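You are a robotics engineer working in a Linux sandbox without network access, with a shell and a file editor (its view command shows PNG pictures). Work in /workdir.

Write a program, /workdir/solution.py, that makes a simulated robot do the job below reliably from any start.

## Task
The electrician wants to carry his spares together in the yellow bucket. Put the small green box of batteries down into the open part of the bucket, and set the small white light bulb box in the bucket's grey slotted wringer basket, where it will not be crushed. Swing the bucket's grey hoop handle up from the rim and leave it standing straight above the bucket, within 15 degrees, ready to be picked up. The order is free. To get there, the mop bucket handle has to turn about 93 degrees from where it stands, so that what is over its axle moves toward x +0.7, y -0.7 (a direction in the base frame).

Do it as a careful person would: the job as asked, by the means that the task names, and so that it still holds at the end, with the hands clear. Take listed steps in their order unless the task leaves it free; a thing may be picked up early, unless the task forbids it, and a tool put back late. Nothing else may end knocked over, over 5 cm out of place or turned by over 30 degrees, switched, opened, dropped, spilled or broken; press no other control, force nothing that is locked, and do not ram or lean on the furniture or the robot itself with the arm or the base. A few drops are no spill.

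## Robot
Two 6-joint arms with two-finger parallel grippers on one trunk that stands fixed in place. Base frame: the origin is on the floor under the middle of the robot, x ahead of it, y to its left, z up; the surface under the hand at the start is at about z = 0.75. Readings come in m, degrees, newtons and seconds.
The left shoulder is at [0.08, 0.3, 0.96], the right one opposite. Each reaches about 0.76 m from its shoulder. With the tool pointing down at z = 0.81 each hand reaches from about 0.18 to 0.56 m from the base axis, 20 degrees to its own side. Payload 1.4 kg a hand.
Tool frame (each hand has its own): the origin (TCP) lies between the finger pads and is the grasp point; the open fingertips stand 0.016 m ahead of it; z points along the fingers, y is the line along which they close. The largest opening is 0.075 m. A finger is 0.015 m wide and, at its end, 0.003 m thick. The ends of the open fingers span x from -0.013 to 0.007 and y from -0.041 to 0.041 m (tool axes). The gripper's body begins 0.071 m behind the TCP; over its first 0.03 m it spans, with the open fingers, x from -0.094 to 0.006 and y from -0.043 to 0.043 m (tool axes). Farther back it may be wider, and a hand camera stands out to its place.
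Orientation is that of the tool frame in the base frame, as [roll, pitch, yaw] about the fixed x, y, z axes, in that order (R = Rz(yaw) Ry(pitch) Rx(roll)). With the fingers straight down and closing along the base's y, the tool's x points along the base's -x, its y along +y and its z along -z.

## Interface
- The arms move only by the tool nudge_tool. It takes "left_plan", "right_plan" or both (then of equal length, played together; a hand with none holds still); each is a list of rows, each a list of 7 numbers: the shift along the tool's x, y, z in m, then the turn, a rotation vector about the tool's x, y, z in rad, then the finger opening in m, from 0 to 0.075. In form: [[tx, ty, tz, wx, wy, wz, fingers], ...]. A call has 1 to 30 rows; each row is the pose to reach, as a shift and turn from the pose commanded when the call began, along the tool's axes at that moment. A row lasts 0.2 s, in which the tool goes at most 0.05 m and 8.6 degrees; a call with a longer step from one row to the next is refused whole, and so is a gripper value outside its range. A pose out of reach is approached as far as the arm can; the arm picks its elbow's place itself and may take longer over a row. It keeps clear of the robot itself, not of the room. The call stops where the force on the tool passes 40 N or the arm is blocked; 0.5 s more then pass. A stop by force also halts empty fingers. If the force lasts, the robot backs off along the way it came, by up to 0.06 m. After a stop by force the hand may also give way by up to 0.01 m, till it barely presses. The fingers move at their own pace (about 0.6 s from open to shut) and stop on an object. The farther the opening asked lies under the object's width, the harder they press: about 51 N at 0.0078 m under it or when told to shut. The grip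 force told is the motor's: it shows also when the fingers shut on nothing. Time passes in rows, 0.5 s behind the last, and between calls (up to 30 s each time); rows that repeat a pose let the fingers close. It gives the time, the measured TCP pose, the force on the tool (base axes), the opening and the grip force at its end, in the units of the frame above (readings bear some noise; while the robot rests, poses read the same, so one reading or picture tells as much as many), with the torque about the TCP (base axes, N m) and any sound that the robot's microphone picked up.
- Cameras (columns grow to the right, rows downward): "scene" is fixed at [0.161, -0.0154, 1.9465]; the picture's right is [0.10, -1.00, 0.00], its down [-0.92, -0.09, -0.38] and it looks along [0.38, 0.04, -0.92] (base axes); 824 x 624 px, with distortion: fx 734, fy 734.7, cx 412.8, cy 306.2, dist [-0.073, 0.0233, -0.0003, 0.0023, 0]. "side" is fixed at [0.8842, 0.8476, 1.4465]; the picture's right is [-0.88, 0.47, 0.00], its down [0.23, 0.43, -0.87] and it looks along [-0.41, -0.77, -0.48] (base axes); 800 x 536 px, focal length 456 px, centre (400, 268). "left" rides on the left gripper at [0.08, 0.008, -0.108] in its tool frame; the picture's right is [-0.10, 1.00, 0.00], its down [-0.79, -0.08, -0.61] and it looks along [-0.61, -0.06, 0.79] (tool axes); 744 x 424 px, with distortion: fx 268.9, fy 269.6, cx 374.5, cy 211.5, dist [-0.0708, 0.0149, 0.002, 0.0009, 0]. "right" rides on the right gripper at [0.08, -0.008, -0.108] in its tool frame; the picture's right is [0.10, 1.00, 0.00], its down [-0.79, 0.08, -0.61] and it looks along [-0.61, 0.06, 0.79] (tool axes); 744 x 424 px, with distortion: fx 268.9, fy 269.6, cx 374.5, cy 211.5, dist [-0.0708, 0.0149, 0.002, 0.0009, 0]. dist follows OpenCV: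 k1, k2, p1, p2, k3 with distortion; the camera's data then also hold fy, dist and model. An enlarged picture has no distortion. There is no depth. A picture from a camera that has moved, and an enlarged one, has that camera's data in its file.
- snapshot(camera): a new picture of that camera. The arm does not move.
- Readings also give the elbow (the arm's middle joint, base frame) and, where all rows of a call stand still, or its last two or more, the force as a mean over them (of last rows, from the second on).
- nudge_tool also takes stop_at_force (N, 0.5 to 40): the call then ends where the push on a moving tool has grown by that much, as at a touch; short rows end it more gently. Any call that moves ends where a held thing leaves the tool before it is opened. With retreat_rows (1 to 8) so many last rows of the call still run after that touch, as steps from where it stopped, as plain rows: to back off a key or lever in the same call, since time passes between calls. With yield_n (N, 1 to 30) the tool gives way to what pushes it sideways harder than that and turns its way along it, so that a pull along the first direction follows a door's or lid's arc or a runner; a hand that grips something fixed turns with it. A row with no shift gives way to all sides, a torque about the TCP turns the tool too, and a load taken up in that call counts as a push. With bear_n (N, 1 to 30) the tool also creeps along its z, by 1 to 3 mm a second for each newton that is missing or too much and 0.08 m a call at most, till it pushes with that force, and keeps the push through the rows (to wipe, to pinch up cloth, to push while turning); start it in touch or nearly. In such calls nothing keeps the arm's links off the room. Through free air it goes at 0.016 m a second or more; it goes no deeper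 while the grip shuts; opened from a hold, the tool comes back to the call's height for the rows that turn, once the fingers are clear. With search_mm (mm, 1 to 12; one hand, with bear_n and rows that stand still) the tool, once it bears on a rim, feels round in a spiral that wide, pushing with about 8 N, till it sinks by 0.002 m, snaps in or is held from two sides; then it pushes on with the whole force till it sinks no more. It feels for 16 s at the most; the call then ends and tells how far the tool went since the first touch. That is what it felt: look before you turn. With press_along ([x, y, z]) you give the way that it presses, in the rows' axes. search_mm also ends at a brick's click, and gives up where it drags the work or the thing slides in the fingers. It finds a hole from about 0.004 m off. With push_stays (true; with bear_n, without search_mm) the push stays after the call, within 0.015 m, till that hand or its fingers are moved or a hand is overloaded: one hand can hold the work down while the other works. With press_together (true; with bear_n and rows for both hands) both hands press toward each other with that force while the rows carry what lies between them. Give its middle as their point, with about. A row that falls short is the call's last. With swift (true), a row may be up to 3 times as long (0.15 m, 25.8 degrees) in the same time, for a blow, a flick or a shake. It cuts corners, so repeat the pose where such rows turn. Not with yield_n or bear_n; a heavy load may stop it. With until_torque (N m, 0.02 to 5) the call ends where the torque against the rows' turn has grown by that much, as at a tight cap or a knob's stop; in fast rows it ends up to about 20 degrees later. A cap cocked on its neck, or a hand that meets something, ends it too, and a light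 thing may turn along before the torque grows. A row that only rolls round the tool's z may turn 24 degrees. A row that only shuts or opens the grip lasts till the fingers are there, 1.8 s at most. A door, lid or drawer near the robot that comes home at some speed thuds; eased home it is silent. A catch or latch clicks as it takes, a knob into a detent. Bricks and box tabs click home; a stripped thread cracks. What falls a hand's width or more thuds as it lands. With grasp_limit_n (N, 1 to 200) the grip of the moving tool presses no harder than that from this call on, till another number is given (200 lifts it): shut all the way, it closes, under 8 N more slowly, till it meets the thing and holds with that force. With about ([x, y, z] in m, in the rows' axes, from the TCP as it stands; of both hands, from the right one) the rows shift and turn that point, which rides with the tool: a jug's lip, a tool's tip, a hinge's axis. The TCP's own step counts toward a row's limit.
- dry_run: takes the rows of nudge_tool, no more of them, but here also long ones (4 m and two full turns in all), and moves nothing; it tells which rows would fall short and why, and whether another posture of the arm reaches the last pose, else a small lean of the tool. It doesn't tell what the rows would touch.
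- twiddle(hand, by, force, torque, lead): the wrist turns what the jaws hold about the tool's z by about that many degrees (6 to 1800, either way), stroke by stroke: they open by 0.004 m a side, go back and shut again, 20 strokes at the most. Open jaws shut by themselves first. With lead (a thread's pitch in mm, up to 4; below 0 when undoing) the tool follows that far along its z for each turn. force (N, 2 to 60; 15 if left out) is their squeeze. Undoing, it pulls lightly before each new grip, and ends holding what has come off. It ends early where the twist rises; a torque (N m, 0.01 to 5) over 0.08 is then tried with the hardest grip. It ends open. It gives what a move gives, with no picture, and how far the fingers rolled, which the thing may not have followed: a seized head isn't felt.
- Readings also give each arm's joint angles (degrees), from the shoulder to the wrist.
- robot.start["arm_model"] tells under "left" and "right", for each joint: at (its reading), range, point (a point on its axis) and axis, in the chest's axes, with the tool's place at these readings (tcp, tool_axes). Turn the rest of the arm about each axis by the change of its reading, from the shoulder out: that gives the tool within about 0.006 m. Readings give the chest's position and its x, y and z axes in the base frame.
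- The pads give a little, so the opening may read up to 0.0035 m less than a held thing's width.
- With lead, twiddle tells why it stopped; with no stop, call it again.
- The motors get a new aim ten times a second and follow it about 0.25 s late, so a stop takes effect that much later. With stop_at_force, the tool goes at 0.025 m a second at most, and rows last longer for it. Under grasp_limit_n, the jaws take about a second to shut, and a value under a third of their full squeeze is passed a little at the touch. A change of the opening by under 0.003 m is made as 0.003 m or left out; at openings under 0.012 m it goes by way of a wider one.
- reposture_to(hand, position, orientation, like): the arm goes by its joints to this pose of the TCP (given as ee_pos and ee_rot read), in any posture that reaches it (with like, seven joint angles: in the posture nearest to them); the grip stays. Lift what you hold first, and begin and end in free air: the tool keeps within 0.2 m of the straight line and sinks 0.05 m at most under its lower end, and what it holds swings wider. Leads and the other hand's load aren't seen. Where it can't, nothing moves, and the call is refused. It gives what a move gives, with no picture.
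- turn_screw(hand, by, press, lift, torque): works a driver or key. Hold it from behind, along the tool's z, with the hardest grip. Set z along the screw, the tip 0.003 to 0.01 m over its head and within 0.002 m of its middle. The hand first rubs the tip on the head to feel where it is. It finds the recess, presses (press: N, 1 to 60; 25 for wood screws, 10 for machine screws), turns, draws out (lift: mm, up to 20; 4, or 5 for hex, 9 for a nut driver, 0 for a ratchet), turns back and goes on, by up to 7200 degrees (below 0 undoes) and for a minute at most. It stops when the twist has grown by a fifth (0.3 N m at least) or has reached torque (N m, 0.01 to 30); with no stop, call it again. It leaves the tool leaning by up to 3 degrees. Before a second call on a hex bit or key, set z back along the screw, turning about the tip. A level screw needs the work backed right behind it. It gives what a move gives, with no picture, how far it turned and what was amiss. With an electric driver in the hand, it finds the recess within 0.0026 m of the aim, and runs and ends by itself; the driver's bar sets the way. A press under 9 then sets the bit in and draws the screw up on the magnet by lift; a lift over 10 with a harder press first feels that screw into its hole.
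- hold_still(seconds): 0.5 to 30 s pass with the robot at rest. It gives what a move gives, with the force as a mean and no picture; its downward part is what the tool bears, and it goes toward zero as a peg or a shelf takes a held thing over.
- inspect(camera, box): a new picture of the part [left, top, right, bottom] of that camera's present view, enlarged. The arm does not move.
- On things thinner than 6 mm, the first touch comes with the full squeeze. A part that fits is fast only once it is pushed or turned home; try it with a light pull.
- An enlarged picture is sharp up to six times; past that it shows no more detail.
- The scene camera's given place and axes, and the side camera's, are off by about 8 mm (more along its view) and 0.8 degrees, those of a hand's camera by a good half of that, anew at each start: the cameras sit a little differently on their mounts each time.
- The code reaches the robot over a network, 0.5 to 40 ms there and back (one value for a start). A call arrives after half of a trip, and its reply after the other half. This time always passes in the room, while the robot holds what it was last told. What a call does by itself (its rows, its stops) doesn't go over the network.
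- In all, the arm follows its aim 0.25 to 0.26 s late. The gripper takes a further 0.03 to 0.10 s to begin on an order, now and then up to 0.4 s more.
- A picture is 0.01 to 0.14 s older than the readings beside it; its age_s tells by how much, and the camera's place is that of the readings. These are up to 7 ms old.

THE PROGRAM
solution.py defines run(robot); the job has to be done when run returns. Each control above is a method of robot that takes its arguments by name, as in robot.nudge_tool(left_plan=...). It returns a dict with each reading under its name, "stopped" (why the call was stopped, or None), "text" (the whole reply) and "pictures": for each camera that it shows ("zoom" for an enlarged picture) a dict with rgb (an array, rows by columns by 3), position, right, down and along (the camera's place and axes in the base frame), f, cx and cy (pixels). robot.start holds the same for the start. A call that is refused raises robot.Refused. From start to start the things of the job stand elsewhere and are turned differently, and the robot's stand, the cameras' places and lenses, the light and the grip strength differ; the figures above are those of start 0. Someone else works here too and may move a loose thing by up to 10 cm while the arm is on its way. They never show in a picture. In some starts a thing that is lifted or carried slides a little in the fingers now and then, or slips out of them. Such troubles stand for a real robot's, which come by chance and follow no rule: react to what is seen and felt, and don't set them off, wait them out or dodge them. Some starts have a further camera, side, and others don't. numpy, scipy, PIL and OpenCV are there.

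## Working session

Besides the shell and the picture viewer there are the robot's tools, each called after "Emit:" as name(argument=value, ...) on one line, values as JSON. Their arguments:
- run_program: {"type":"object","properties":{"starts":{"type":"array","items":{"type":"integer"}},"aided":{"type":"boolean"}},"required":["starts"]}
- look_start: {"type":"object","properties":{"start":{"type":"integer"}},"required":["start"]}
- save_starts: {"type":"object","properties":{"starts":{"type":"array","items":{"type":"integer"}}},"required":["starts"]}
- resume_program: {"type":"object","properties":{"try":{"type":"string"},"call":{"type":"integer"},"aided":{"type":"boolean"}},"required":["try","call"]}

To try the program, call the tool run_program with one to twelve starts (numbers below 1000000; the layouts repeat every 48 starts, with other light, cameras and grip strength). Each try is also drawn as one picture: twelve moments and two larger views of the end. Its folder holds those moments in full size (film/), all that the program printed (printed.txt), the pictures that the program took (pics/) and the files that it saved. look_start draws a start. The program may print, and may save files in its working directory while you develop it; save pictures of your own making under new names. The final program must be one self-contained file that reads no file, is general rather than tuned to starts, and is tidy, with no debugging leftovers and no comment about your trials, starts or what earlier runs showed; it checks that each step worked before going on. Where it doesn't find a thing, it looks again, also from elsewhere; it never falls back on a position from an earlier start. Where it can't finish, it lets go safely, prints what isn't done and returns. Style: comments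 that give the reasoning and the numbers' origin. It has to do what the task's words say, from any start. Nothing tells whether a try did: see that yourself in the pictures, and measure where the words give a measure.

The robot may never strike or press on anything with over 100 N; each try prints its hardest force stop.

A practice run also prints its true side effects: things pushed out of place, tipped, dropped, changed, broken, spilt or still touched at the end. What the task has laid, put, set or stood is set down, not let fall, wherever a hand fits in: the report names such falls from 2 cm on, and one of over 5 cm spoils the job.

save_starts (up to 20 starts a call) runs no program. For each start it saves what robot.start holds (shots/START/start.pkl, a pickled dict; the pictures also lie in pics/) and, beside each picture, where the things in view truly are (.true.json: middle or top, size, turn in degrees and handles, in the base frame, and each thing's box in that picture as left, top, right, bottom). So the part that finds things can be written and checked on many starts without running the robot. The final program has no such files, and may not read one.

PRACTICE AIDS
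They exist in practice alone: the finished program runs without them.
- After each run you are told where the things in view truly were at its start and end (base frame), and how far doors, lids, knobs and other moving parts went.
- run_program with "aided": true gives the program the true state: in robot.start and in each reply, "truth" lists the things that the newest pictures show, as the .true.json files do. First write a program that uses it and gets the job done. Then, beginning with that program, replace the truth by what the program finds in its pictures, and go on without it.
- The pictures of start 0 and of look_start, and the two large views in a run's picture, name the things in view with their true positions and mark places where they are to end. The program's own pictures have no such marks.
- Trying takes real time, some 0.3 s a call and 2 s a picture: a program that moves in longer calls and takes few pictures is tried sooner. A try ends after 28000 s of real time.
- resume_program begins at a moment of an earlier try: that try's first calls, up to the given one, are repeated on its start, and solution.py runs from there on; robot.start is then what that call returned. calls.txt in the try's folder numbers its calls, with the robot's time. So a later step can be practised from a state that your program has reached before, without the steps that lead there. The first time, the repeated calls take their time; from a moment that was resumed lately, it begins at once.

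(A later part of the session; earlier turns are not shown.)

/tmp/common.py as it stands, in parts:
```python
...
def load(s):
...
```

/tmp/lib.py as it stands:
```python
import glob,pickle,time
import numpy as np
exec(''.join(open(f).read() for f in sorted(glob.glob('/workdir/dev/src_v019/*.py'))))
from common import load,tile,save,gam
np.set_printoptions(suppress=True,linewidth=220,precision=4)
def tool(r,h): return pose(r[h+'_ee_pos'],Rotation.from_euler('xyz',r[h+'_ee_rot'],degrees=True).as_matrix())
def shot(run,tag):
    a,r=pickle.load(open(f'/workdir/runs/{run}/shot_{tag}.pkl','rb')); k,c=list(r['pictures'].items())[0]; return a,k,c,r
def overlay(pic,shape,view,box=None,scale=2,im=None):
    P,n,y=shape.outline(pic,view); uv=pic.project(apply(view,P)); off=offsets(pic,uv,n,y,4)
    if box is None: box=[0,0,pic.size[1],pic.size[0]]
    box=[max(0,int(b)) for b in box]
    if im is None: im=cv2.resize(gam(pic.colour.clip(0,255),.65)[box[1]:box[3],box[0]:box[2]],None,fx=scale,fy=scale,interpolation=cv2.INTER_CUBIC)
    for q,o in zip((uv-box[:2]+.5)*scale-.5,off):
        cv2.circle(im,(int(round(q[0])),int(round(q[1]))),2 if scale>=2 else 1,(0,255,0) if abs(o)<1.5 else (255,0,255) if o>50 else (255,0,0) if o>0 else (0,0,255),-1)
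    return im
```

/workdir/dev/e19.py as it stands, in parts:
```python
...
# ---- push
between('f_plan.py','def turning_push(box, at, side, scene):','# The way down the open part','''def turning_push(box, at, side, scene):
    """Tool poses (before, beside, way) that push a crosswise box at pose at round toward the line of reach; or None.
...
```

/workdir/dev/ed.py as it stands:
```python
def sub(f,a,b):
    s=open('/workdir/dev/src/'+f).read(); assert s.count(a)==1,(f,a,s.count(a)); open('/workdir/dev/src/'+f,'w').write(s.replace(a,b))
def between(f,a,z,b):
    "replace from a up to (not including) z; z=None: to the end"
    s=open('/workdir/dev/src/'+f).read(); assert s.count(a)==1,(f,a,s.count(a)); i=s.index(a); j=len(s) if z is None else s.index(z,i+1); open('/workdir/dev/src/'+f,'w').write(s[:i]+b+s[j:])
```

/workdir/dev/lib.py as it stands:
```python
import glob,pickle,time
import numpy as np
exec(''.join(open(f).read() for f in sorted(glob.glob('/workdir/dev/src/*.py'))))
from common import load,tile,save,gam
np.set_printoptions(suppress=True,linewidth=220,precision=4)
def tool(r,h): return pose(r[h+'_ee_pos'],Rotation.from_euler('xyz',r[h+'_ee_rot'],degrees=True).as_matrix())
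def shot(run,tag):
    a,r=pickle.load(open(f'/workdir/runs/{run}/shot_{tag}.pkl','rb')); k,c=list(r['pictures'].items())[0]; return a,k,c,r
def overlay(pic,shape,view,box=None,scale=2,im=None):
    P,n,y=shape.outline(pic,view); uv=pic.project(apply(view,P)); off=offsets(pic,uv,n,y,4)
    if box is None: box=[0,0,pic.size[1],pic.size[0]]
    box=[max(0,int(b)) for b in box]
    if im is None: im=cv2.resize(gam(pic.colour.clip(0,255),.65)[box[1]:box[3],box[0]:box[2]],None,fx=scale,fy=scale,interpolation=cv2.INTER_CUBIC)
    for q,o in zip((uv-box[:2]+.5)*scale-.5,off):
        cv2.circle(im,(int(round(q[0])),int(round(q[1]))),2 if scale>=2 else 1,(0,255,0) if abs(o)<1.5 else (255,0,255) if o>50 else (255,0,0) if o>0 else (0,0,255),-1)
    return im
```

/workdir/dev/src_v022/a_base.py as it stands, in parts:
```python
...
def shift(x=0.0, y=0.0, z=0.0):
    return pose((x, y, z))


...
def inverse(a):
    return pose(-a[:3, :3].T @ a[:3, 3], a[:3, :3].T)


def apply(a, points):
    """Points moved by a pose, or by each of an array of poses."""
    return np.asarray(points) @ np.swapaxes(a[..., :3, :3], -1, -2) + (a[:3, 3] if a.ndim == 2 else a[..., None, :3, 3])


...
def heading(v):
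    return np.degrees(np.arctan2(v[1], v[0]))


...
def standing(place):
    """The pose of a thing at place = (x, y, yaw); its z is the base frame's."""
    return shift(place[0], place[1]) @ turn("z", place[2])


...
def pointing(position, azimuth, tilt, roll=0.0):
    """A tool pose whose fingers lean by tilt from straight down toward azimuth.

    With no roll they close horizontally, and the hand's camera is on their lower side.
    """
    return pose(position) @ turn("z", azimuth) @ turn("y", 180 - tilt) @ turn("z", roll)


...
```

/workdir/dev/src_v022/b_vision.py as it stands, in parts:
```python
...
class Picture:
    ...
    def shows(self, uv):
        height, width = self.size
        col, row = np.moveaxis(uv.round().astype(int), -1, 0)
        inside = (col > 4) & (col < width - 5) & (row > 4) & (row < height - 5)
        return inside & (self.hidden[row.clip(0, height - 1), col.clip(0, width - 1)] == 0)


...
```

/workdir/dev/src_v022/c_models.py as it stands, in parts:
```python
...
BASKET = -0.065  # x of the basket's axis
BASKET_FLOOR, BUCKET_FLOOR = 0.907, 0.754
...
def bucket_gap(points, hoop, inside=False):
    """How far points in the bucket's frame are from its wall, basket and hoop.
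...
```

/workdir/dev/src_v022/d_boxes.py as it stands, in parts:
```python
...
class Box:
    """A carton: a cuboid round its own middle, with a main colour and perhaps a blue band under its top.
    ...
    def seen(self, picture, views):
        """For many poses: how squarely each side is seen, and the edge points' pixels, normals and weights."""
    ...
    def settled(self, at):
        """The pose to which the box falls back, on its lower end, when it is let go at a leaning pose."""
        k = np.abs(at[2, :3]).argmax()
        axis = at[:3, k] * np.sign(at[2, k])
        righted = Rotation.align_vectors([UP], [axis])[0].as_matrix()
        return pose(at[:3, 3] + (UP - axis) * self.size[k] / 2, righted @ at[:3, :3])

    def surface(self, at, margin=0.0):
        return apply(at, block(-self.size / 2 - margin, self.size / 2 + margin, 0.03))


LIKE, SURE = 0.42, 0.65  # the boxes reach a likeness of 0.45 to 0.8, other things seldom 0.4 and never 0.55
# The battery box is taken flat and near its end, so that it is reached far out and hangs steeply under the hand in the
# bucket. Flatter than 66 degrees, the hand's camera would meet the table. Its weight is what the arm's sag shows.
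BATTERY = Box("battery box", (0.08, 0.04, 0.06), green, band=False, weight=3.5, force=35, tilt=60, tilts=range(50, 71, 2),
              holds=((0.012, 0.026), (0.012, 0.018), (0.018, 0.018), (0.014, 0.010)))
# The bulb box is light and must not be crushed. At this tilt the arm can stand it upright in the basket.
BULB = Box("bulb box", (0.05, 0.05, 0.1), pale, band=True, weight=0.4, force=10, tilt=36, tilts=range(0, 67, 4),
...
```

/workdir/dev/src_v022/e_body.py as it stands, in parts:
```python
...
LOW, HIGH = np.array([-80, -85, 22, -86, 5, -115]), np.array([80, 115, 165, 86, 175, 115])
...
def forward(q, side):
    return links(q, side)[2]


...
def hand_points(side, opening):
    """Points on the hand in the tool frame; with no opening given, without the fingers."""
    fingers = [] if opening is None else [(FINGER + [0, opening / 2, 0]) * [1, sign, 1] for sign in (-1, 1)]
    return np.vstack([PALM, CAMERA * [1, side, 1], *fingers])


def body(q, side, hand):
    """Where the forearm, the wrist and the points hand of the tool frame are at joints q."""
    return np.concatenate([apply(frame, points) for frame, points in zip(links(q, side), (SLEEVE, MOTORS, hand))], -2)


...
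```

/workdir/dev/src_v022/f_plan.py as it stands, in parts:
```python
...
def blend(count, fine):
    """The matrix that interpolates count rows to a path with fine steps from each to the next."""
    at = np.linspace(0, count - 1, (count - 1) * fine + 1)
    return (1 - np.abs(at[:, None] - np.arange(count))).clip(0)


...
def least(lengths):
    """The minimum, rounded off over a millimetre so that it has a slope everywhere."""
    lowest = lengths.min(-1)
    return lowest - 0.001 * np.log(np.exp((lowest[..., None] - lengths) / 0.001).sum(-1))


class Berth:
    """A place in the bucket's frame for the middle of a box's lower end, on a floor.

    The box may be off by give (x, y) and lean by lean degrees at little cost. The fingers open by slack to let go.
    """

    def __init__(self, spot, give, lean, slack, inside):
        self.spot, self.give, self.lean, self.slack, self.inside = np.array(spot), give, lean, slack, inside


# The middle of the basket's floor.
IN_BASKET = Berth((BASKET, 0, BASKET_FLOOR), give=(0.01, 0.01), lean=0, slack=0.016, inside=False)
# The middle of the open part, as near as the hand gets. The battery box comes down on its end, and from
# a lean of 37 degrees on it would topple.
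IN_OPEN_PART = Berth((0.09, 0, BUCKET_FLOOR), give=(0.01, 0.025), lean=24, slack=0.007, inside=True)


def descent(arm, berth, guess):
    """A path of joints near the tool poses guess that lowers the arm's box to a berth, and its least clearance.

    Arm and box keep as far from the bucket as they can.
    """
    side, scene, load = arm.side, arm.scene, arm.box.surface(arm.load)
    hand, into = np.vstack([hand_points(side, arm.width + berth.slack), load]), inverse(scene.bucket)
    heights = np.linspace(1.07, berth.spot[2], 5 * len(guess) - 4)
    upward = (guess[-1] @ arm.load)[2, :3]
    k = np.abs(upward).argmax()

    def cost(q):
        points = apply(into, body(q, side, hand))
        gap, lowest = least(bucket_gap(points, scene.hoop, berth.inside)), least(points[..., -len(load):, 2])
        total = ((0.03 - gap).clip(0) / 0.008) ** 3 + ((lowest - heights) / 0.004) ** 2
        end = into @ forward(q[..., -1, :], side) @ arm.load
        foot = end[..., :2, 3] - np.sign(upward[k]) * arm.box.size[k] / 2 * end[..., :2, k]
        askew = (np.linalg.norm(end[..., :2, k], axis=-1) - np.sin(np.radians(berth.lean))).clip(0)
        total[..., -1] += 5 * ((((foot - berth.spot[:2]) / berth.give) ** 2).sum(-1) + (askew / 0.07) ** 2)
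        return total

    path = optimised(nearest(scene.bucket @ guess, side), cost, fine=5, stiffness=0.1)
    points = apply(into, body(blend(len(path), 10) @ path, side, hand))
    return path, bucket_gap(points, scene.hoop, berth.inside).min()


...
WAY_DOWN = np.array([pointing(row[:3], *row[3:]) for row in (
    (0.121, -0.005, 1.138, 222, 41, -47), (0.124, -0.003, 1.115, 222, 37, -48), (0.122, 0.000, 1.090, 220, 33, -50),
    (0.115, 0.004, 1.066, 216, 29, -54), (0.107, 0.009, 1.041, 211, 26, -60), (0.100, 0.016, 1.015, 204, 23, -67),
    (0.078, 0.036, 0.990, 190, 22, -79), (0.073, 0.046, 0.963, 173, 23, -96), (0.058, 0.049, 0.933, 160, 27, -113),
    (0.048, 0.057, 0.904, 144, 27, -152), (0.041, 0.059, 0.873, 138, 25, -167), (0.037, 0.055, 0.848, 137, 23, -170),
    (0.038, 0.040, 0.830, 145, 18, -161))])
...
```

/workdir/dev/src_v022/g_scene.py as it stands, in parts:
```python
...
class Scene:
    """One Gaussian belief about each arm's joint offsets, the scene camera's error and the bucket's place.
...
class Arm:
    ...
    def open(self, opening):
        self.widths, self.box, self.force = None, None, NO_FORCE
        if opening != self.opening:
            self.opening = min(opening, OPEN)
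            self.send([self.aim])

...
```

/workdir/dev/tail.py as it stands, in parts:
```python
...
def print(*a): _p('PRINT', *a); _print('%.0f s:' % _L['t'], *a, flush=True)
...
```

View /tmp/a.png

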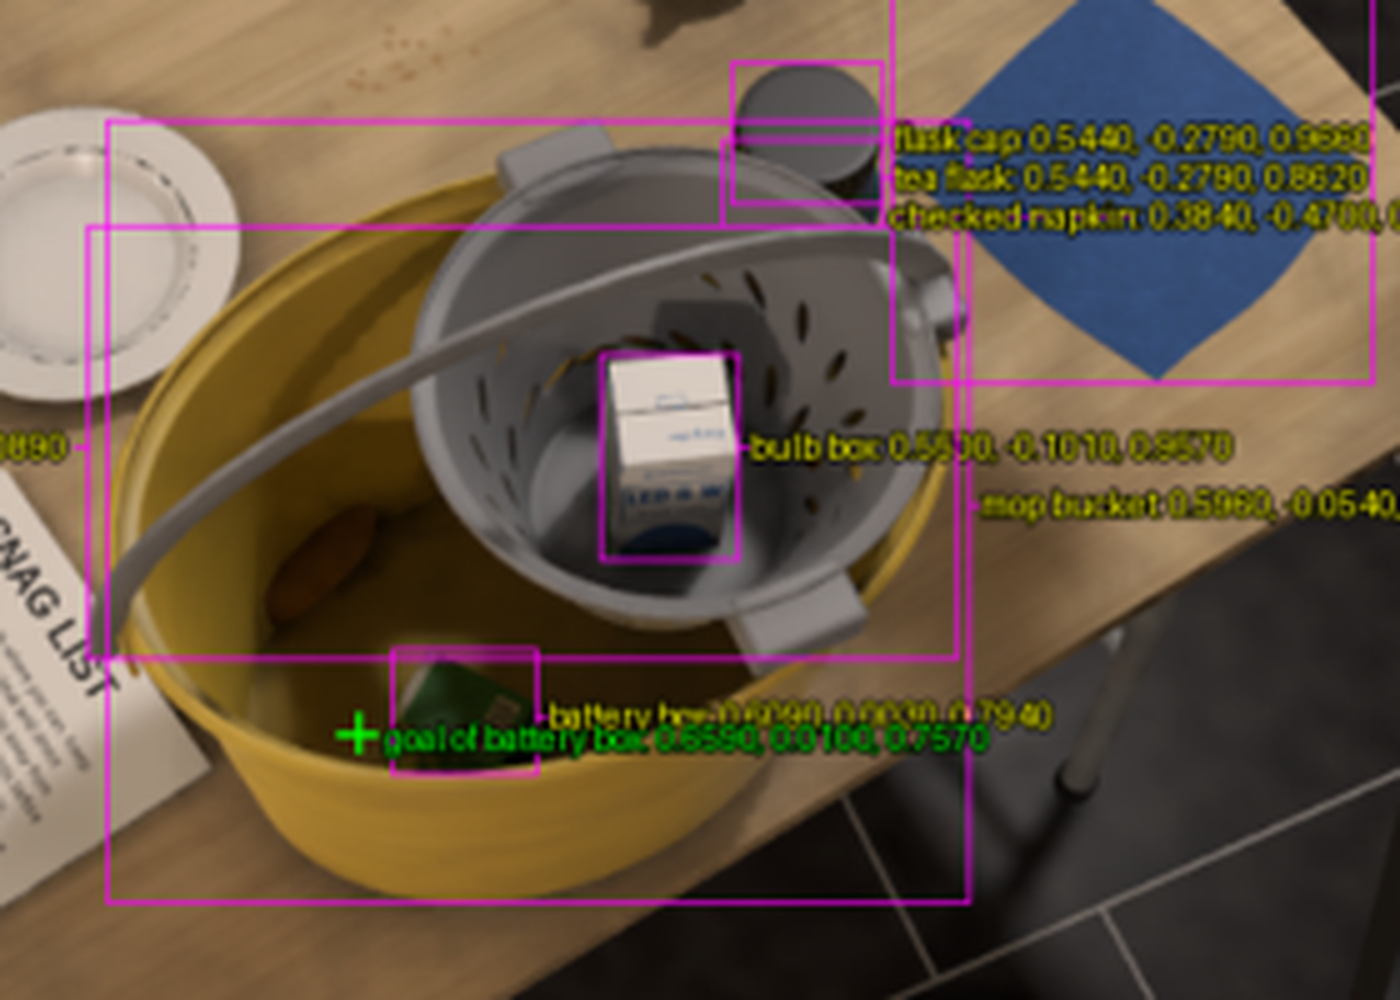

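```bash
cd /workdir/dev; for s in 149 156; do awk '/putting the battery/{f=1} f&&/ lower /{g=1} g' ../runs/022_start$s/trace.txt | cut -c1-200 | sed -n 2,19p | grep -v measure_b; done; cat > fin.py <<'EOF'
from lib import *
import sys
for run in sorted(glob.glob('/workdir/runs/'+sys.argv[1])):
    L=pickle.load(open(run+'/log.pkl','rb'))
    ks=[i for i,e in enumerate(L) if e['arms'] and e['arms']['left']['box']]
    if not ks: continue
    e=L[ks[-1]]; n=L[ks[-1]+1]; a=n['arms']['left']; B=standing(e['mean'][18:]); q=a['read']+e['mean'][:6]; T=inverse(B)@forward(q,1); at=T@e['arms']['left']['load']
    s=BATTERY.settled(at); tr=None
    for f in L[ks[-1]:]:
        t={x['name']:x for x in f['reply'].get('truth') or [] if 'centre' in x}
        if 'battery box' in t and 'mop bucket' in t: tr=apply(inverse(standing((*t['mop bucket']['centre'][:2],t['mop bucket']['yaw']+180))),t['battery box']['centre']); break
    print(run[-3:],'q',q.round(),'tcp',(T[:3,3]*1e3).round(),'settled',(s[:2,3]*1e3).round(),'lean %.0f'%np.degrees(np.arccos(np.abs(at[2,:3]).max())),'true',None if tr is None else (tr*1e3).round(),'gap %.0f'%(1e3*bucket_gap(apply(inverse(B),body(q,1,hand_points(1,.047))),93,True).min()),'B',e['mean'][18:].round(3),'load',(e['arms']['left']['load'][:3,3]*1e3).round())
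EOF
python fin.py '022_*'
```

```text
 146.7 #72     follow l err [-1.2  0.4  3.2] 0.5deg sag [ 1. -3. 18.] q [20. 33. 32. 73. 82. 39.] F [10.2, -3.5, 6.3] w 0.0402 f [0.  0.  3.3]
 146.7 #73     in_hand step [ 0.  0. -0.  0.  0.  0.] like 0.44 true ([0.526, 0.079, 1.128], -10.0, 39)
 146.7 #73     descent clearance 0.0073 end [0.0526 0.0426 0.8026] yaw 124.7 up [0.96 0.02 0.27]
 150.9 #74     follow l err [-1.4 -0.8 -7.7] 1.5deg sag [ 3. -5.  9.] q [21. 38. 35. 78. 83. 40.] F [7.3, -2.5, 3.4] w 0.0402 f [0.  0.  3.9]
 153.1 #75     follow l err [2.5 0.7 7.5] 1.4deg sag [ 3. -1. 13.] q [21. 37. 33. 78. 83. 39.] F [3.3, -0.8, 0.8] w 0.0402 f [0.  0.  3.4]
 153.1 #76     in_hand step [ 0.  0. -0.  0.  0.  0.] like 0.37 true ([0.516, 0.076, 1.076], -9.0, 44)
 156.1 #77     follow l err [-1.6  0.7 -2.3] 0.7deg sag [ 2. -6.  3.] q [23. 41. 39. 77. 81. 42.] F [0.0, 0.1, 0.1] w 0.0402 f [0.  0.  3.5]
 156.1 #78     in_hand step [ 0.  0. -0.  0.  0.  0.] like 0.38 true ([0.504, 0.061, 1.014], -9.0, 51)
 159.2 #79     follow l err [ 0.3 -0.5 -3.3] 0.4deg sag [ 1. -6.  4.] q [26. 47. 39. 77. 76. 44.] F [-2.9, 1.6, -3.2] w 0.0402 f [0.  0.  3.7]
 161.8 #80     follow l err [ 1.5  0.3 -1.9] 0.2deg sag [ 0. -3.  4.] q [25. 55. 42. 75. 66. 46.] F [2.3, -0.5, -0.2] w 0.0402 f [0.  0.  3.9]
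 166.3 #81     follow l err [ 0.9 -1.4 -2.1] 0.4deg sag [-1. -3.  3.] q [26. 62. 44. 75. 63. 81.] F [2.9, -0.9, -0.1] w 0.0402 f [0. 0. 4.]
 168.9 #82     follow l err [-1.7 -3.3  3.7] 0.9deg sag [ 2. -1.  0.] q [27. 66. 41. 74. 75. 82.] F [-7.8, 3.7, -1.9] w 0.0402 f [0.  0.  3.8]
 170.6 #83     follow l err [-0.1 -1.7  3.3] 0.9deg sag [ 2.  1. -4.] q [27. 66. 41. 74. 75. 82.] F [-3.0, 1.8, 1.3] w 0.0402 f [0.  0.  3.5]
 172.7 #84     follow l err [-0.3 -2.9  8.1] 1.4deg sag [ -3.   3. -18.] q [27. 65. 42. 73. 74. 82.] F [7.2, -2.4, 6.1] w 0.0399 f [0. 0. 0.]
 174.1 #85     open 0.047
 156.4 #78     follow l err [-1.5 -0.2  4.5] 0.7deg sag [ 0. -4. 18.] q [19. 31. 34. 74. 83. 39.] F [7.3, -1.6, 5.2] w 0.0399 f [0.  0.  3.4]
 156.4 #79     in_hand step [-0.0006 -0.0004 -0.0022 -0.0038  0.0001  0.0017] like 0.56 true ([0.524, 0.094, 1.121], -6.0, 41)
 156.4 #79     descent clearance 0.0066 end [0.0493 0.0502 0.8009] yaw -55.4 up [-0.97 -0.01  0.26]
 161.3 #80     follow l err [-0.4 -2.3 -4.2] 0.8deg sag [ 2. -3.  7.] q [19. 32. 43. 74. 83. 40.] F [1.6, -0.5, 0.2] w 0.0399 f [0.  0.  3.7]
 161.3 #81     in_hand step [-0.0002 -0.      0.0006  0.0008  0.0345 -0.0027] like 0.63 true ([0.512, 0.098, 1.065], -3.0, 46)
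 164.1 #82     follow l err [-0.4 -0.7 -1.3] 0.2deg sag [ 1. -5.  4.] q [20. 36. 46. 74. 82. 42.] F [0.7, -0.3, 0.7] w 0.0399 f [0.  0.  3.8]
 164.1 #83     in_hand step [ 0.0003 -0.     -0.0002 -0.0047  0.0017  0.0003] like 0.63 true ([0.504, 0.082, 1.016], -3.0, 52)
 167.1 #84     follow l err [ 0.3 -0.5 -1.6] 0.2deg sag [ 2. -6.  4.] q [23. 42. 48. 73. 76. 43.] F [-0.7, 1.3, -1.2] w 0.0399 f [0.  0.  3.9]
 169.4 #85     follow l err [ 3.7 -0.2  1.4] 0.9deg sag [ 0. -4.  4.] q [22. 49. 50. 69. 66. 46.] F [2.0, -0.9, -0.2] w 0.0399 f [0.  0.  3.8]
 173.9 #86     follow l err [ 0.4 -0.4 -2.8] 0.3deg sag [-0. -4.  4.] q [24. 58. 51. 72. 65. 80.] F [-2.7, 1.1, -1.2] w 0.0399 f [0. 0. 4.]
 176.4 #87     follow l err [ 0.4 -1.5 -0.2] 0.5deg sag [-0. -3.  4.] q [25. 62. 48. 71. 76. 80.] F [-4.6, 2.3, -2.2] w 0.0399 f [0.  0.  4.1]
 177.9 #88     follow l err [ 1.  -0.4  4.8] 1.1deg sag [ -3.   2. -14.] q [24. 62. 49. 70. 75. 80.] F [6.2, -2.7, 4.2] w 0.0399 f [0. 0. 0.]
 178.9 #89     open 0.047
 182.0 #90     follow l err [-0.6  0.4  2.4] 0.2deg sag [2. 0. 7.] q [22. 54. 49. 73. 64. 66.] F [-8.9, 2.8, -2.8] w 0.0469 f [0. 0. 0.]
 182.0 #91     close_up [0.4752 0.0218 0.7948] yaw -135.0 up [-1.  0. -0.] like 0.57 believed [0.4742 0.0232 0.8017] like 0.47 true ([0.48, 0.024, 0.794], 23.0, 90)
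145 q [22. 66. 41. 74. 75. 81.] tcp [ 49.  47. 829.] settled [58. 32.] lean 18 true [ 48.  41. 803.] gap 7 B [  0.554   0.    110.373] load [-12.   0.  24.]
149 q [27. 65. 42. 73. 74. 82.] tcp [ 47.  48. 830.] settled [55. 36.] lean 14 true [ 49.  40. 801.] gap 9 B [  0.53   -0.035 106.819] load [-11.   0.  23.]
152 q [20. 67. 40. 74. 77. 80.] tcp [ 49.  44. 827.] settled [46. 45.] lean 2 true [ 45.  43. 796.] gap 8 B [  0.57    0.027 112.935] load [-4. -0. 29.]
156 q [24. 62. 49. 70. 75. 80.] tcp [ 51.  47. 827.] settled [52. 44.] lean 12 true [ 46.  49. 800.] gap 6 B [  0.533  -0.013 109.367] load [-2. -0. 28.]
158 q [25. 64. 47. 70. 76. 80.] tcp [ 49.  46. 823.] settled [55. 36.] lean 16 true [ 46.  41. 801.] gap 5 B [  0.532  -0.019 107.296] load [-6. -0. 24.]
161 q [20. 64. 44. 72. 75. 82.] tcp [ 49.  48. 829.] settled [57. 35.] lean 16 true [ 50.  44. 801.] gap 7 B [  0.563   0.023 113.489] load [-11.   0.  26.]
165 q [24. 62. 50. 70. 75. 79.] tcp [ 50.  45. 825.] settled [56. 35.] lean 16 true [ 48.  43. 802.] gap 6 B [  0.529  -0.012 108.104] load [-7.  0. 26.]
168 q [28. 62. 49. 70. 76. 80.] tcp [ 50.  45. 826.] settled [58. 31.] lean 18 true [ 48.  39. 802.] gap 7 B [  0.508  -0.044 103.991] load [-10.   0.  24.]
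171 q [27. 65. 42. 74. 73. 82.] tcp [ 45.  50. 835.] settled [54. 37.] lean 16 true [ 47.  42. 800.] gap 8 B [  0.53   -0.034 107.593] load [-12.   0.  25.]
174 q [24. 64. 46. 71. 75. 80.] tcp [ 50.  45. 828.] settled [58. 33.] lean 16 true [ 50.  41. 800.] gap 6 B [  0.535  -0.015 108.309] load [-10.   0.  25.]
179 q [26. 68. 38. 76. 75. 80.] tcp [ 50.  48. 830.] settled [57. 37.] lean 15 true [ 53.  42. 802.] gap 7 B [  0.538  -0.029 107.238] load [-10.   0.  25.]
183 q [25. 65. 43. 73. 74. 80.] tcp [ 47.  48. 829.] settled [55. 34.] lean 17 true [ 50.  41. 801.] gap 8 B [  0.537  -0.021 107.5  ] load [-12.   0.  25.]
```

View /workdir/start0/pics/000_scene.png

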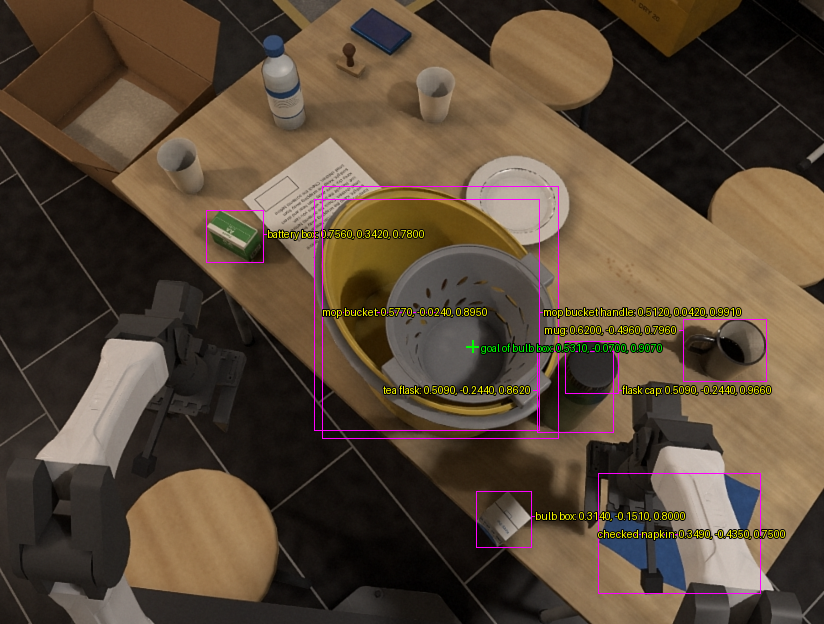

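```bash
cd /workdir; python - <<'EOF'
import json,glob,pickle,collections
c=collections.Counter(); ex={}
def add(t):
    if 'centre' not in t or 'goal' in t['name']:
        k=(t['name'],tuple(sorted(t)),str(t.get('size')),(t.get('top') or [0,0,0])[2]); c[k]+=1; ex[k]=t
for f in glob.glob('shots/*/pics/*.true.json'):
    for t in json.load(open(f))['things']: add(t)
for f in glob.glob('runs/022_*/log.pkl'):
    for e in pickle.load(open(f,'rb')):
        for t in e['reply'].get('truth') or []: add(t)
for k,n in c.most_common(12): print(n,ex[k])
EOF
```

```text
792 {'name': 'mop bucket', 'top': [0.567, -0.034, 0.907], 'size': [0.091, 0.091], 'yaw': -135.0}
2 {'name': 'mop bucket', 'top': [0.544, -0.095, 0.908], 'size': [0.091, 0.091], 'yaw': -74.0}
```

```bash
cd /workdir/dev; cat > endp.py <<'EOF'
from lib import *
import sys
from scipy.optimize import minimize
def load_for(t,inset,depth):
    at=shift(0.04-inset,0,depth-0.03); return inverse(pointing((0,0,0),0,t))@at
def solve(B,load,q0,gapmin=.006,leanmax=28):
    into=inverse(standing(B)); L=BATTERY.surface(load); hand=np.vstack([hand_points(1,.047),L])
    def parts(q):
        P=apply(into,body(q,1,hand)); at=into@forward(q,1)@load
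        ax=at[:3,0]; foot=at[:2,3]+.04*ax[:2]
        return least(bucket_gap(P,93,True)),least(P[-len(L):,2]),foot,np.degrees(np.arccos(-ax[2])),at
    r=minimize(lambda q:(((parts(q)[2]-[.09,0])*100)**2).sum(),q0,method='SLSQP',bounds=list(zip(LOW+[4,4,10,4,4,4],HIGH-4)),options=dict(maxiter=150,eps=1e-3),
      constraints=[dict(type='ineq',fun=lambda q:1e3*(parts(q)[0]-gapmin)),dict(type='eq',fun=lambda q:1e3*(parts(q)[1]-.754)),dict(type='ineq',fun=lambda q:leanmax-parts(q)[3])])
    g,z,f,l,at=parts(r.x); return (np.linalg.norm(f-[.09,0]) if g>gapmin-.0005 and abs(z-.754)<.002 and l<leanmax+1 else 9),f,l,g,r.x,(into@forward(r.x,1))
if __name__=='__main__':
  B=np.array([.535,-.015,108.3]); rng=np.random.default_rng(0)
  for t,inset,depth in eval(sys.argv[1]):
    ld=load_for(t,inset,depth); R=[solve(B,ld,np.array([24,64,46,71,75,80.])+(k>0)*rng.normal(size=6)*[4,6,8,8,15,30]) for k in range(10)]
    R.sort(key=lambda r:r[0]); seen=[]
    for d,f,l,g,q,T in R:
        if d<9 and all(np.abs(q-s).max()>6 for s in seen) and len(seen)<3:
            seen.append(q); print((t,inset,depth),'d %.0f'%(d*1e3),(f*1e3).round(),'lean %.0f'%l,'q',q.round(),'tcp',(T[:3,3]*1e3).round(),'az %.0f tilt %.0f'%(heading(T[:3,2]),np.degrees(np.arccos(-T[2,2]))),flush=True)
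EOF
(OMP_NUM_THREADS=1 timeout 280 python endp.py "[(60,.012,.026),(66,.012,.018),(54,.012,.034)]" > /tmp/o1 & OMP_NUM_THREADS=1 timeout 280 python endp.py "[(50,.012,.04),(56,.012,.032),(44,.012,.04)]" > /tmp/o2; wait); cat /tmp/o1 /tmp/o2
```

```text
(60, 0.012, 0.026) d 34 [56.  4.] lean 21 q [25. 60. 50. 66. 81. 90.] tcp [ 44.  21. 831.] az 162 tilt 10
(66, 0.012, 0.018) d 43 [48. -3.] lean 19 q [25. 66. 38. 72. 84. 85.] tcp [ 45.   8. 833.] az 173 tilt 7
(54, 0.012, 0.034) d 22 [68.  3.] lean 26 q [25. 60. 52. 65. 80. 92.] tcp [ 44.  27. 828.] az 156 tilt 10
(50, 0.012, 0.04) d 15 [76.  4.] lean 28 q [24. 66. 41. 74. 78. 89.] tcp [ 46.  32. 825.] az 133 tilt 12
(56, 0.012, 0.032) d 26 [64.  2.] lean 25 q [25. 60. 51. 65. 81. 92.] tcp [ 44.  25. 829.] az 159 tilt 10
(44, 0.012, 0.04) d 24 [69. 11.] lean 28 q [24. 63. 49. 67. 72. 90.] tcp [ 39.  39. 825.] az 139 tilt 18
```

```bash
cd /workdir/dev; cat > fin2.py <<'EOF'
from lib import *
import sys
for run in sorted(glob.glob('/workdir/runs/'+sys.argv[1])):
    L=pickle.load(open(run+'/log.pkl','rb'))
    ks=[i for i,e in enumerate(L) if e['arms'] and e['arms']['left']['box']]
    if not ks: continue
    out=[]
    for f in L[ks[-1]-2:]:
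        t={x['name']:x for x in f['reply'].get('truth') or [] if 'centre' in x}
        if 'battery box' in t and 'mop bucket' in t:
            b=t['mop bucket']; x=t['battery box']; tr=apply(inverse(standing((*b['centre'][:2],b['yaw']+180))),x['centre'])
            s='%.0f,%.0f,%.0f t%d'%(*tr*1e3,x['tilt'])
            if not out or np.abs(tr-last).max()>.0022: out.append('#%d %s'%(f['n']-L[ks[-1]]['n'],s)); last=tr
    print(run[-3:],' | '.join(out[:9]))
EOF
python fin2.py '022_*'
```

```text
145 #-2 36,61,850 t83 | #-1 48,40,804 t73 | #1 53,31,794 t90 | #21 49,31,794 t90
149 #-2 49,41,802 t75 | #1 50,35,794 t90 | #17 50,37,794 t90
152 #-2 44,44,797 t86 | #1 45,41,794 t90 | #19 42,42,794 t90
156 #-2 33,65,846 t86 | #-1 46,49,800 t76 | #1 51,44,794 t90 | #12 49,43,794 t90 | #19 46,46,794 t90
158 #-2 31,64,848 t85 | #-1 45,43,805 t74 | #0 46,41,801 t74 | #1 55,30,794 t90 | #21 52,32,794 t90
161 #-2 38,65,846 t85 | #-1 50,43,801 t74 | #1 51,39,794 t90 | #13 50,36,794 t90 | #15 48,39,794 t90
165 #-2 34,63,851 t84 | #-1 48,44,804 t74 | #1 49,35,794 t90
168 #-2 35,60,852 t83 | #-1 49,41,804 t73 | #1 53,30,794 t90
171 #-2 47,42,800 t76 | #1 49,36,794 t90 | #2 50,39,794 t90 | #22 47,39,794 t90
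174 #-2 37,64,846 t87 | #-1 50,41,801 t76 | #1 54,36,794 t90 | #21 51,37,794 t90
179 #-2 37,62,851 t86 | #-1 52,43,802 t75 | #1 54,36,794 t90 | #21 51,38,794 t90
183 #-2 40,62,849 t84 | #-1 51,41,804 t73 | #0 50,41,801 t73 | #1 53,36,794 t90 | #19 50,36,794 t90
```

```bash
cd /workdir/dev; cat > desc.py <<'EOF'
from endp import *
import lib
class A: pass
def ev(B,ld,berth,guess,show=False):
    a=A(); a.side=1; a.scene=Scene(); a.scene.mean[18:]=B; a.box=BATTERY; a.load=ld; a.width=.04
    p,c=descent(a,berth,guess); into=inverse(a.scene.bucket); T=into@forward(p,1); at=T[-1]@ld; s=BATTERY.settled(at)
    hand=np.vstack([hand_points(1,.047),BATTERY.surface(ld)]); g=bucket_gap(apply(into,body(p,1,hand)),93,True).min(1)
    if show:
        for t,q,gg in zip(T,p,g):
            az=heading(t[:3,2])%360; ti=np.degrees(np.arccos(-t[2,2])); print('  ',t[:3,3].round(3),round(az),round(ti),round(heading((inverse(pointing(t[:3,3],az,ti))@t)[:3,0])),q.round(),round(gg*1e3,1))
    return 'c%.1f end%.0f (%.0f,%.0f) d%.0f L%.0f'%(c*1e3,g[-1]*1e3,*s[:2,3]*1e3,1e3*np.linalg.norm(s[:2,3]-[.09,0]),np.degrees(np.arccos(np.abs(at[2,:3]).max())))
Bs=[np.array(b) for b in ((.535,-.015,108.3),(.57,.027,112.9),(.53,-.035,106.8))]
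if __name__=='__main__':
  G=WAY_DOWN.copy(); G[-1]=pointing((.044,.026,.829),157,11,-152)
  for give,lean in eval(sys.argv[1]):
    b=Berth((.09,0,BUCKET_FLOOR),give,lean,.007,True)
    for h in ((66,.012,.018),(60,.012,.026),(56,.012,.032),(54,.012,.034),(50,.012,.04)):
        print(give,lean,h,' | '.join(ev(B,load_for(*h),b,G) for B in Bs),flush=True)
EOF
(OMP_NUM_THREADS=1 timeout 280 python desc.py "[((.01,.025),24),((.01,.01),24)]" > /tmp/o1 & OMP_NUM_THREADS=1 timeout 280 python desc.py "[((.006,.006),22),((.004,.006),22)]" > /tmp/o2; wait); cat /tmp/o1 /tmp/o2
```

```text
(0.01, 0.025) 24 (66, 0.012, 0.018) c5.8 end6 (54,46) d58 L11 | c5.7 end6 (53,45) d58 L11 | c5.7 end6 (54,46) d58 L11
(0.01, 0.025) 24 (60, 0.012, 0.026) c7.1 end7 (58,36) d48 L15 | c7.2 end7 (58,37) d49 L15 | c5.7 end6 (61,22) d36 L19
(0.01, 0.025) 24 (56, 0.012, 0.032) c7.8 end8 (62,29) d40 L19 | c8.0 end8 (61,28) d40 L19 | c8.0 end8 (62,28) d40 L19
(0.01, 0.025) 24 (54, 0.012, 0.034) c8.3 end8 (63,25) d36 L21 | c8.4 end8 (62,24) d37 L21 | c8.4 end8 (63,25) d37 L21
(0.01, 0.025) 24 (50, 0.012, 0.04) c9.0 end10 (66,15) d28 L25 | c8.9 end10 (66,15) d29 L25 | c9.1 end10 (66,15) d28 L25
(0.01, 0.01) 24 (66, 0.012, 0.018) c5.0 end5 (57,9) d35 L19 | c5.5 end6 (55,10) d36 L19 | c5.0 end5 (56,10) d36 L19
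(0.01, 0.01) 24 (60, 0.012, 0.026) c6.0 end6 (55,12) d37 L19 | c6.2 end6 (55,12) d37 L19 | c6.0 end6 (59,5) d31 L22
(0.01, 0.01) 24 (56, 0.012, 0.032) c7.8 end8 (59,9) d32 L21 | c7.8 end8 (59,10) d33 L22 | c7.8 end8 (59,10) d33 L21
(0.01, 0.01) 24 (54, 0.012, 0.034) c8.3 end8 (61,9) d30 L23 | c8.4 end8 (61,9) d31 L23 | c8.4 end8 (61,9) d30 L23
(0.01, 0.01) 24 (50, 0.012, 0.04) c8.9 end10 (64,6) d26 L26 | c8.8 end10 (65,6) d26 L26 | c9.3 end10 (64,6) d27 L26
(0.006, 0.006) 22 (66, 0.012, 0.018) c-0.2 end-0 (72,6) d19 L23 | c-0.2 end-0 (71,6) d20 L23 | c-0.5 end-1 (71,7) d20 L23
(0.006, 0.006) 22 (60, 0.012, 0.026) c2.4 end2 (74,5) d17 L25 | c2.6 end3 (72,4) d18 L25 | c2.2 end2 (73,3) d17 L25
(0.006, 0.006) 22 (56, 0.012, 0.032) c4.6 end5 (77,3) d14 L27 | c4.5 end5 (75,3) d15 L27 | c4.3 end4 (75,3) d16 L26
(0.006, 0.006) 22 (54, 0.012, 0.034) c5.0 end5 (76,2) d14 L28 | c5.4 end5 (75,2) d15 L28 | c4.9 end5 (74,3) d16 L27
(0.006, 0.006) 22 (50, 0.012, 0.04) c6.6 end7 (74,4) d16 L28 | c6.7 end7 (74,4) d16 L28 | c6.5 end7 (75,5) d16 L28
(0.004, 0.006) 22 (66, 0.012, 0.018) c-2.5 end-2 (81,8) d12 L24 | c-3.0 end-3 (80,7) d12 L25 | c-3.2 end-3 (80,8) d12 L24
(0.004, 0.006) 22 (60, 0.012, 0.026) c0.2 end0 (81,4) d10 L27 | c0.1 end0 (81,5) d10 L27 | c-0.4 end-0 (81,4) d10 L27
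(0.004, 0.006) 22 (56, 0.012, 0.032) c2.6 end3 (82,4) d9 L28 | c1.8 end2 (82,5) d10 L28 | c1.5 end2 (82,5) d10 L28
(0.004, 0.006) 22 (54, 0.012, 0.034) c3.7 end4 (83,3) d8 L29 | c2.7 end3 (82,4) d9 L29 | c2.6 end3 (82,4) d9 L29
(0.004, 0.006) 22 (50, 0.012, 0.04) c4.6 end5 (81,4) d10 L29 | c4.7 end5 (81,4) d10 L29 | c4.7 end5 (81,4) d10 L29
```

```bash
cd /workdir/dev; cat > /tmp/e3.py <<'EOF'
import sys; sys.path.insert(0,'/workdir/dev')
from ed import *
between('f_plan.py','class Berth:','def descent(','''class Berth:
    """A place in the bucket's frame for the middle of a box's lower end, on a floor.

    At little cost the box may be off by give, and lean by that share of the angle at which it would topple.
    The fingers open by slack to let go.
    """

    def __init__(self, spot, give, lean, slack, inside):
        self.spot, self.give, self.lean, self.slack, self.inside = np.array(spot), give, lean, slack, inside


IN_BASKET = Berth((BASKET, 0, BASKET_FLOOR), give=0.01, lean=0, slack=0.016, inside=False)
# The middle of the open part. The hand gets to some 0.025 m from it, with the battery box leaning on its end.
IN_OPEN_PART = Berth((0.09, 0, BUCKET_FLOOR), give=0.0075, lean=0.58, slack=0.007, inside=True)


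''')
sub('f_plan.py','''    k = np.abs(upward).argmax()

    def cost(q):''','''    k = np.abs(upward).argmax()
    leans = np.sin(berth.lean * np.arctan(np.delete(arm.box.size, k) / arm.box.size[k]))

    def cost(q):''')
sub('f_plan.py','''        askew = (np.linalg.norm(end[..., :2, k], axis=-1) - np.sin(np.radians(berth.lean))).clip(0)
        total[..., -1] += 5 * ((((foot - berth.spot[:2]) / berth.give) ** 2).sum(-1) + (askew / 0.07) ** 2)
''','''        askew = (np.abs(np.delete(end[..., 2, :3], k, -1)) - leans).clip(0)
        total[..., -1] += 5 * (((foot - berth.spot[:2]) / berth.give) ** 2 + (askew / 0.05) ** 2).sum(-1)
''')
between('d_boxes.py','# The battery box is taken flat','# The bulb box is light','''# The battery box is taken flat and near its end, so that it is reached far out and hangs steeply under the hand in the
# bucket; the lower it is held, the nearer it gets to the middle there. Its weight is what the arm's sag shows.
BATTERY = Box("battery box", (0.08, 0.04, 0.06), green, band=False, weight=3.5, force=35, tilt=54, tilts=range(50, 71, 2),
              holds=((0.012, 0.033), (0.012, 0.026), (0.012, 0.018), (0.018, 0.018), (0.014, 0.010)))
''')
EOF
python /tmp/e3.py; cat > desc2.py <<'EOF'
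from desc import *
G=WAY_DOWN.copy(); G[-1]=pointing((.044,.026,.829),157,11,-152)
print(ev(Bs[0],load_for(55,.012,.033),IN_OPEN_PART,G,True))
for h in ((66,.014,.010),(66,.012,.018),(60,.012,.026),(56,.012,.033),(54,.012,.033),(50,.012,.033)):
    print(h,' | '.join(ev(B,load_for(*h),IN_OPEN_PART,G) for B in Bs),flush=True)
EOF
OMP_NUM_THREADS=1 python desc2.py
```

```text
   [ 0.116 -0.004  1.127] 221 39 -48 [19. 32. 35. 74. 83. 39.] 54.0
   [ 0.118 -0.     1.105] 220 35 -50 [19. 33. 37. 75. 83. 39.] 34.8
   [0.118 0.003 1.081] 218 31 -52 [19. 35. 39. 76. 83. 39.] 32.4
   [0.109 0.011 1.058] 212 28 -58 [20. 37. 40. 76. 81. 41.] 30.5
   [0.103 0.015 1.034] 208 24 -63 [21. 39. 42. 76. 81. 42.] 31.3
   [0.095 0.021 1.01 ] 201 21 -71 [21. 42. 42. 77. 80. 43.] 27.7
   [0.077 0.039 0.988] 186 21 -83 [23. 45. 42. 77. 76. 43.] 16.8
   [0.074 0.051 0.961] 166 22 -104 [23. 48. 45. 77. 70. 43.] 11.5
   [0.061 0.058 0.932] 154 26 -118 [23. 53. 45. 75. 65. 45.] 17.0
   [0.052 0.066 0.911] 141 27 -150 [23. 56. 45. 77. 63. 62.] 13.2
   [0.04 0.07 0.88] 133 27 -176 [24. 60. 47. 76. 63. 80.] 11.4
   [0.034 0.066 0.852] 135 26 -174 [24. 61. 50. 71. 64. 82.] 13.7
   [0.046 0.029 0.828] 141 12 -175 [24. 64. 45. 71. 78. 88.] 5.9
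c5.9 end6 (66,7) d25 L23
(66, 0.014, 0.01) c0.9 end1 (64,12) d28 L22 | c0.8 end1 (63,12) d30 L23 | c0.6 end1 (62,11) d30 L22
(66, 0.012, 0.018) c1.8 end2 (66,8) d25 L21 | c2.0 end2 (65,8) d26 L22 | c1.6 end2 (65,8) d26 L21
(60, 0.012, 0.026) c4.8 end5 (67,5) d23 L23 | c4.6 end5 (67,6) d24 L23 | c4.4 end4 (67,5) d24 L23
(56, 0.012, 0.033) c5.6 end6 (67,7) d24 L23 | c5.6 end6 (66,7) d25 L23 | c5.5 end5 (68,5) d23 L24
(54, 0.012, 0.033) c5.9 end6 (67,8) d24 L24 | c6.2 end6 (66,7) d25 L24 | c6.4 end6 (65,7) d26 L24
(50, 0.012, 0.033) c7.2 end7 (66,9) d26 L26 | c7.3 end7 (65,9) d27 L26 | c7.2 end7 (66,9) d26 L26
```

```bash
cd /workdir/dev; cat > desc3.py <<'EOF'
from desc import *
def fing(w):
    xz=np.array([(x,z) for z,b in((.016,-.013),(.008,-.02),(0,-.028),(-.009,-.036),(-.018,-.044)) for x in np.linspace(b,.007,4)])
    return np.vstack([np.insert(xz,1,s*w/2,1) for s in(-1,1)])
def rep(B,ld,berth,G):
    a=A(); a.side=1; a.scene=Scene(); a.scene.mean[18:]=B; a.box=BATTERY; a.load=ld; a.width=.04
    p,c=descent(a,berth,G); into=inverse(a.scene.bucket); at=BATTERY.settled(into@forward(p[-1],1)@ld); at[2,3]=.794
    Q=(blend(len(p),8)@p)[::-1][:17]; T=into@forward(Q,1); out='c%.1f (%.0f,%.0f)'%(c*1e3,*at[:2,3]*1e3)
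    for w in(.047,.056,.065,.075):
        g=bucket_gap(apply(into,body(Q,1,hand_points(1,w))),93,True).min(1)
        P=apply(inverse(at),apply(T,fing(w))); d=(np.abs(P)-BATTERY.size/2).max(-1).min(1)
        # sideways push needed
        ins=(np.abs(P[...,[0,2]])<BATTERY.size[[0,2]]/2).all(-1); push=np.where(ins,.02-np.abs(P[...,1]),-1).max()
        out+=' | w%.0f gap %.0f/%.0f push %.0f'%(w*1e3,g[:9].min()*1e3,g.min()*1e3,push*1e3)
    return out
if __name__=='__main__':
  G=WAY_DOWN.copy(); G[-1]=pointing((.046,.029,.828),141,12,-175)
  for give in (.0075,np.array([.0075,.014]),np.array([.0075,.025]),np.array([.006,.018])):
    for h in ((66,.012,.018),(60,.012,.026),(54,.012,.033)):
        print(give,h,rep(Bs[0],load_for(*h),Berth((.09,0,BUCKET_FLOOR),give,.58,.007,True),G),flush=True)
EOF
OMP_NUM_THREADS=1 python desc3.py
```

```text
0.0075 (66, 0.012, 0.018) c1.9 (66,8) | w47 gap 2/2 push -1 | w56 gap -1/-1 push -6 | w65 gap -4/-4 push -10 | w75 gap -7/-7 push -15
0.0075 (60, 0.012, 0.026) c4.9 (67,5) | w47 gap 5/5 push 2 | w56 gap 2/2 push -2 | w65 gap -1/-1 push -7 | w75 gap -4/-4 push -12
0.0075 (54, 0.012, 0.033) c6.2 (66,8) | w47 gap 6/6 push 7 | w56 gap 5/5 push 3 | w65 gap 2/2 push -2 | w75 gap -1/-1 push -7
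[0.0075 0.014 ] (66, 0.012, 0.018) c2.2 (66,15) | w47 gap 2/2 push 1 | w56 gap -1/-1 push -3 | w65 gap -4/-4 push -8 | w75 gap -7/-7 push -13
[0.0075 0.014 ] (60, 0.012, 0.026) c4.3 (70,15) | w47 gap 4/4 push -1 | w56 gap 1/1 push -6 | w65 gap -2/-2 push -10 | w75 gap -5/-5 push -15
[0.0075 0.014 ] (54, 0.012, 0.033) c6.0 (68,21) | w47 gap 6/6 push -2 | w56 gap 4/4 push -7 | w65 gap 1/1 push -11 | w75 gap -3/-3 push -16
[0.0075 0.025 ] (66, 0.012, 0.018) c2.8 (64,48) | w47 gap 3/3 push 17 | w56 gap -1/-1 push 13 | w65 gap -4/-4 push 8 | w75 gap -8/-8 push 3
[0.0075 0.025 ] (60, 0.012, 0.026) c4.9 (67,38) | w47 gap 5/5 push 7 | w56 gap 2/2 push 2 | w65 gap -2/-2 push -1 | w75 gap -6/-6 push -6
[0.0075 0.025 ] (54, 0.012, 0.033) c6.4 (71,30) | w47 gap 6/6 push 2 | w56 gap 3/3 push -3 | w65 gap -0/-0 push -7 | w75 gap -4/-4 push -12
[0.006 0.018] (66, 0.012, 0.018) c1.2 (74,30) | w47 gap 1/1 push 12 | w56 gap -2/-2 push 8 | w65 gap -5/-5 push 4 | w75 gap -9/-9 push -1
[0.006 0.018] (60, 0.012, 0.026) c3.0 (77,21) | w47 gap 3/3 push 6 | w56 gap -0/-0 push 1 | w65 gap -3/-3 push -3 | w75 gap -7/-7 push -8
[0.006 0.018] (54, 0.012, 0.033) c5.1 (74,28) | w47 gap 5/5 push 3 | w56 gap 2/2 push -2 | w65 gap -2/-2 push -6 | w75 gap -6/-6 push -11
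```

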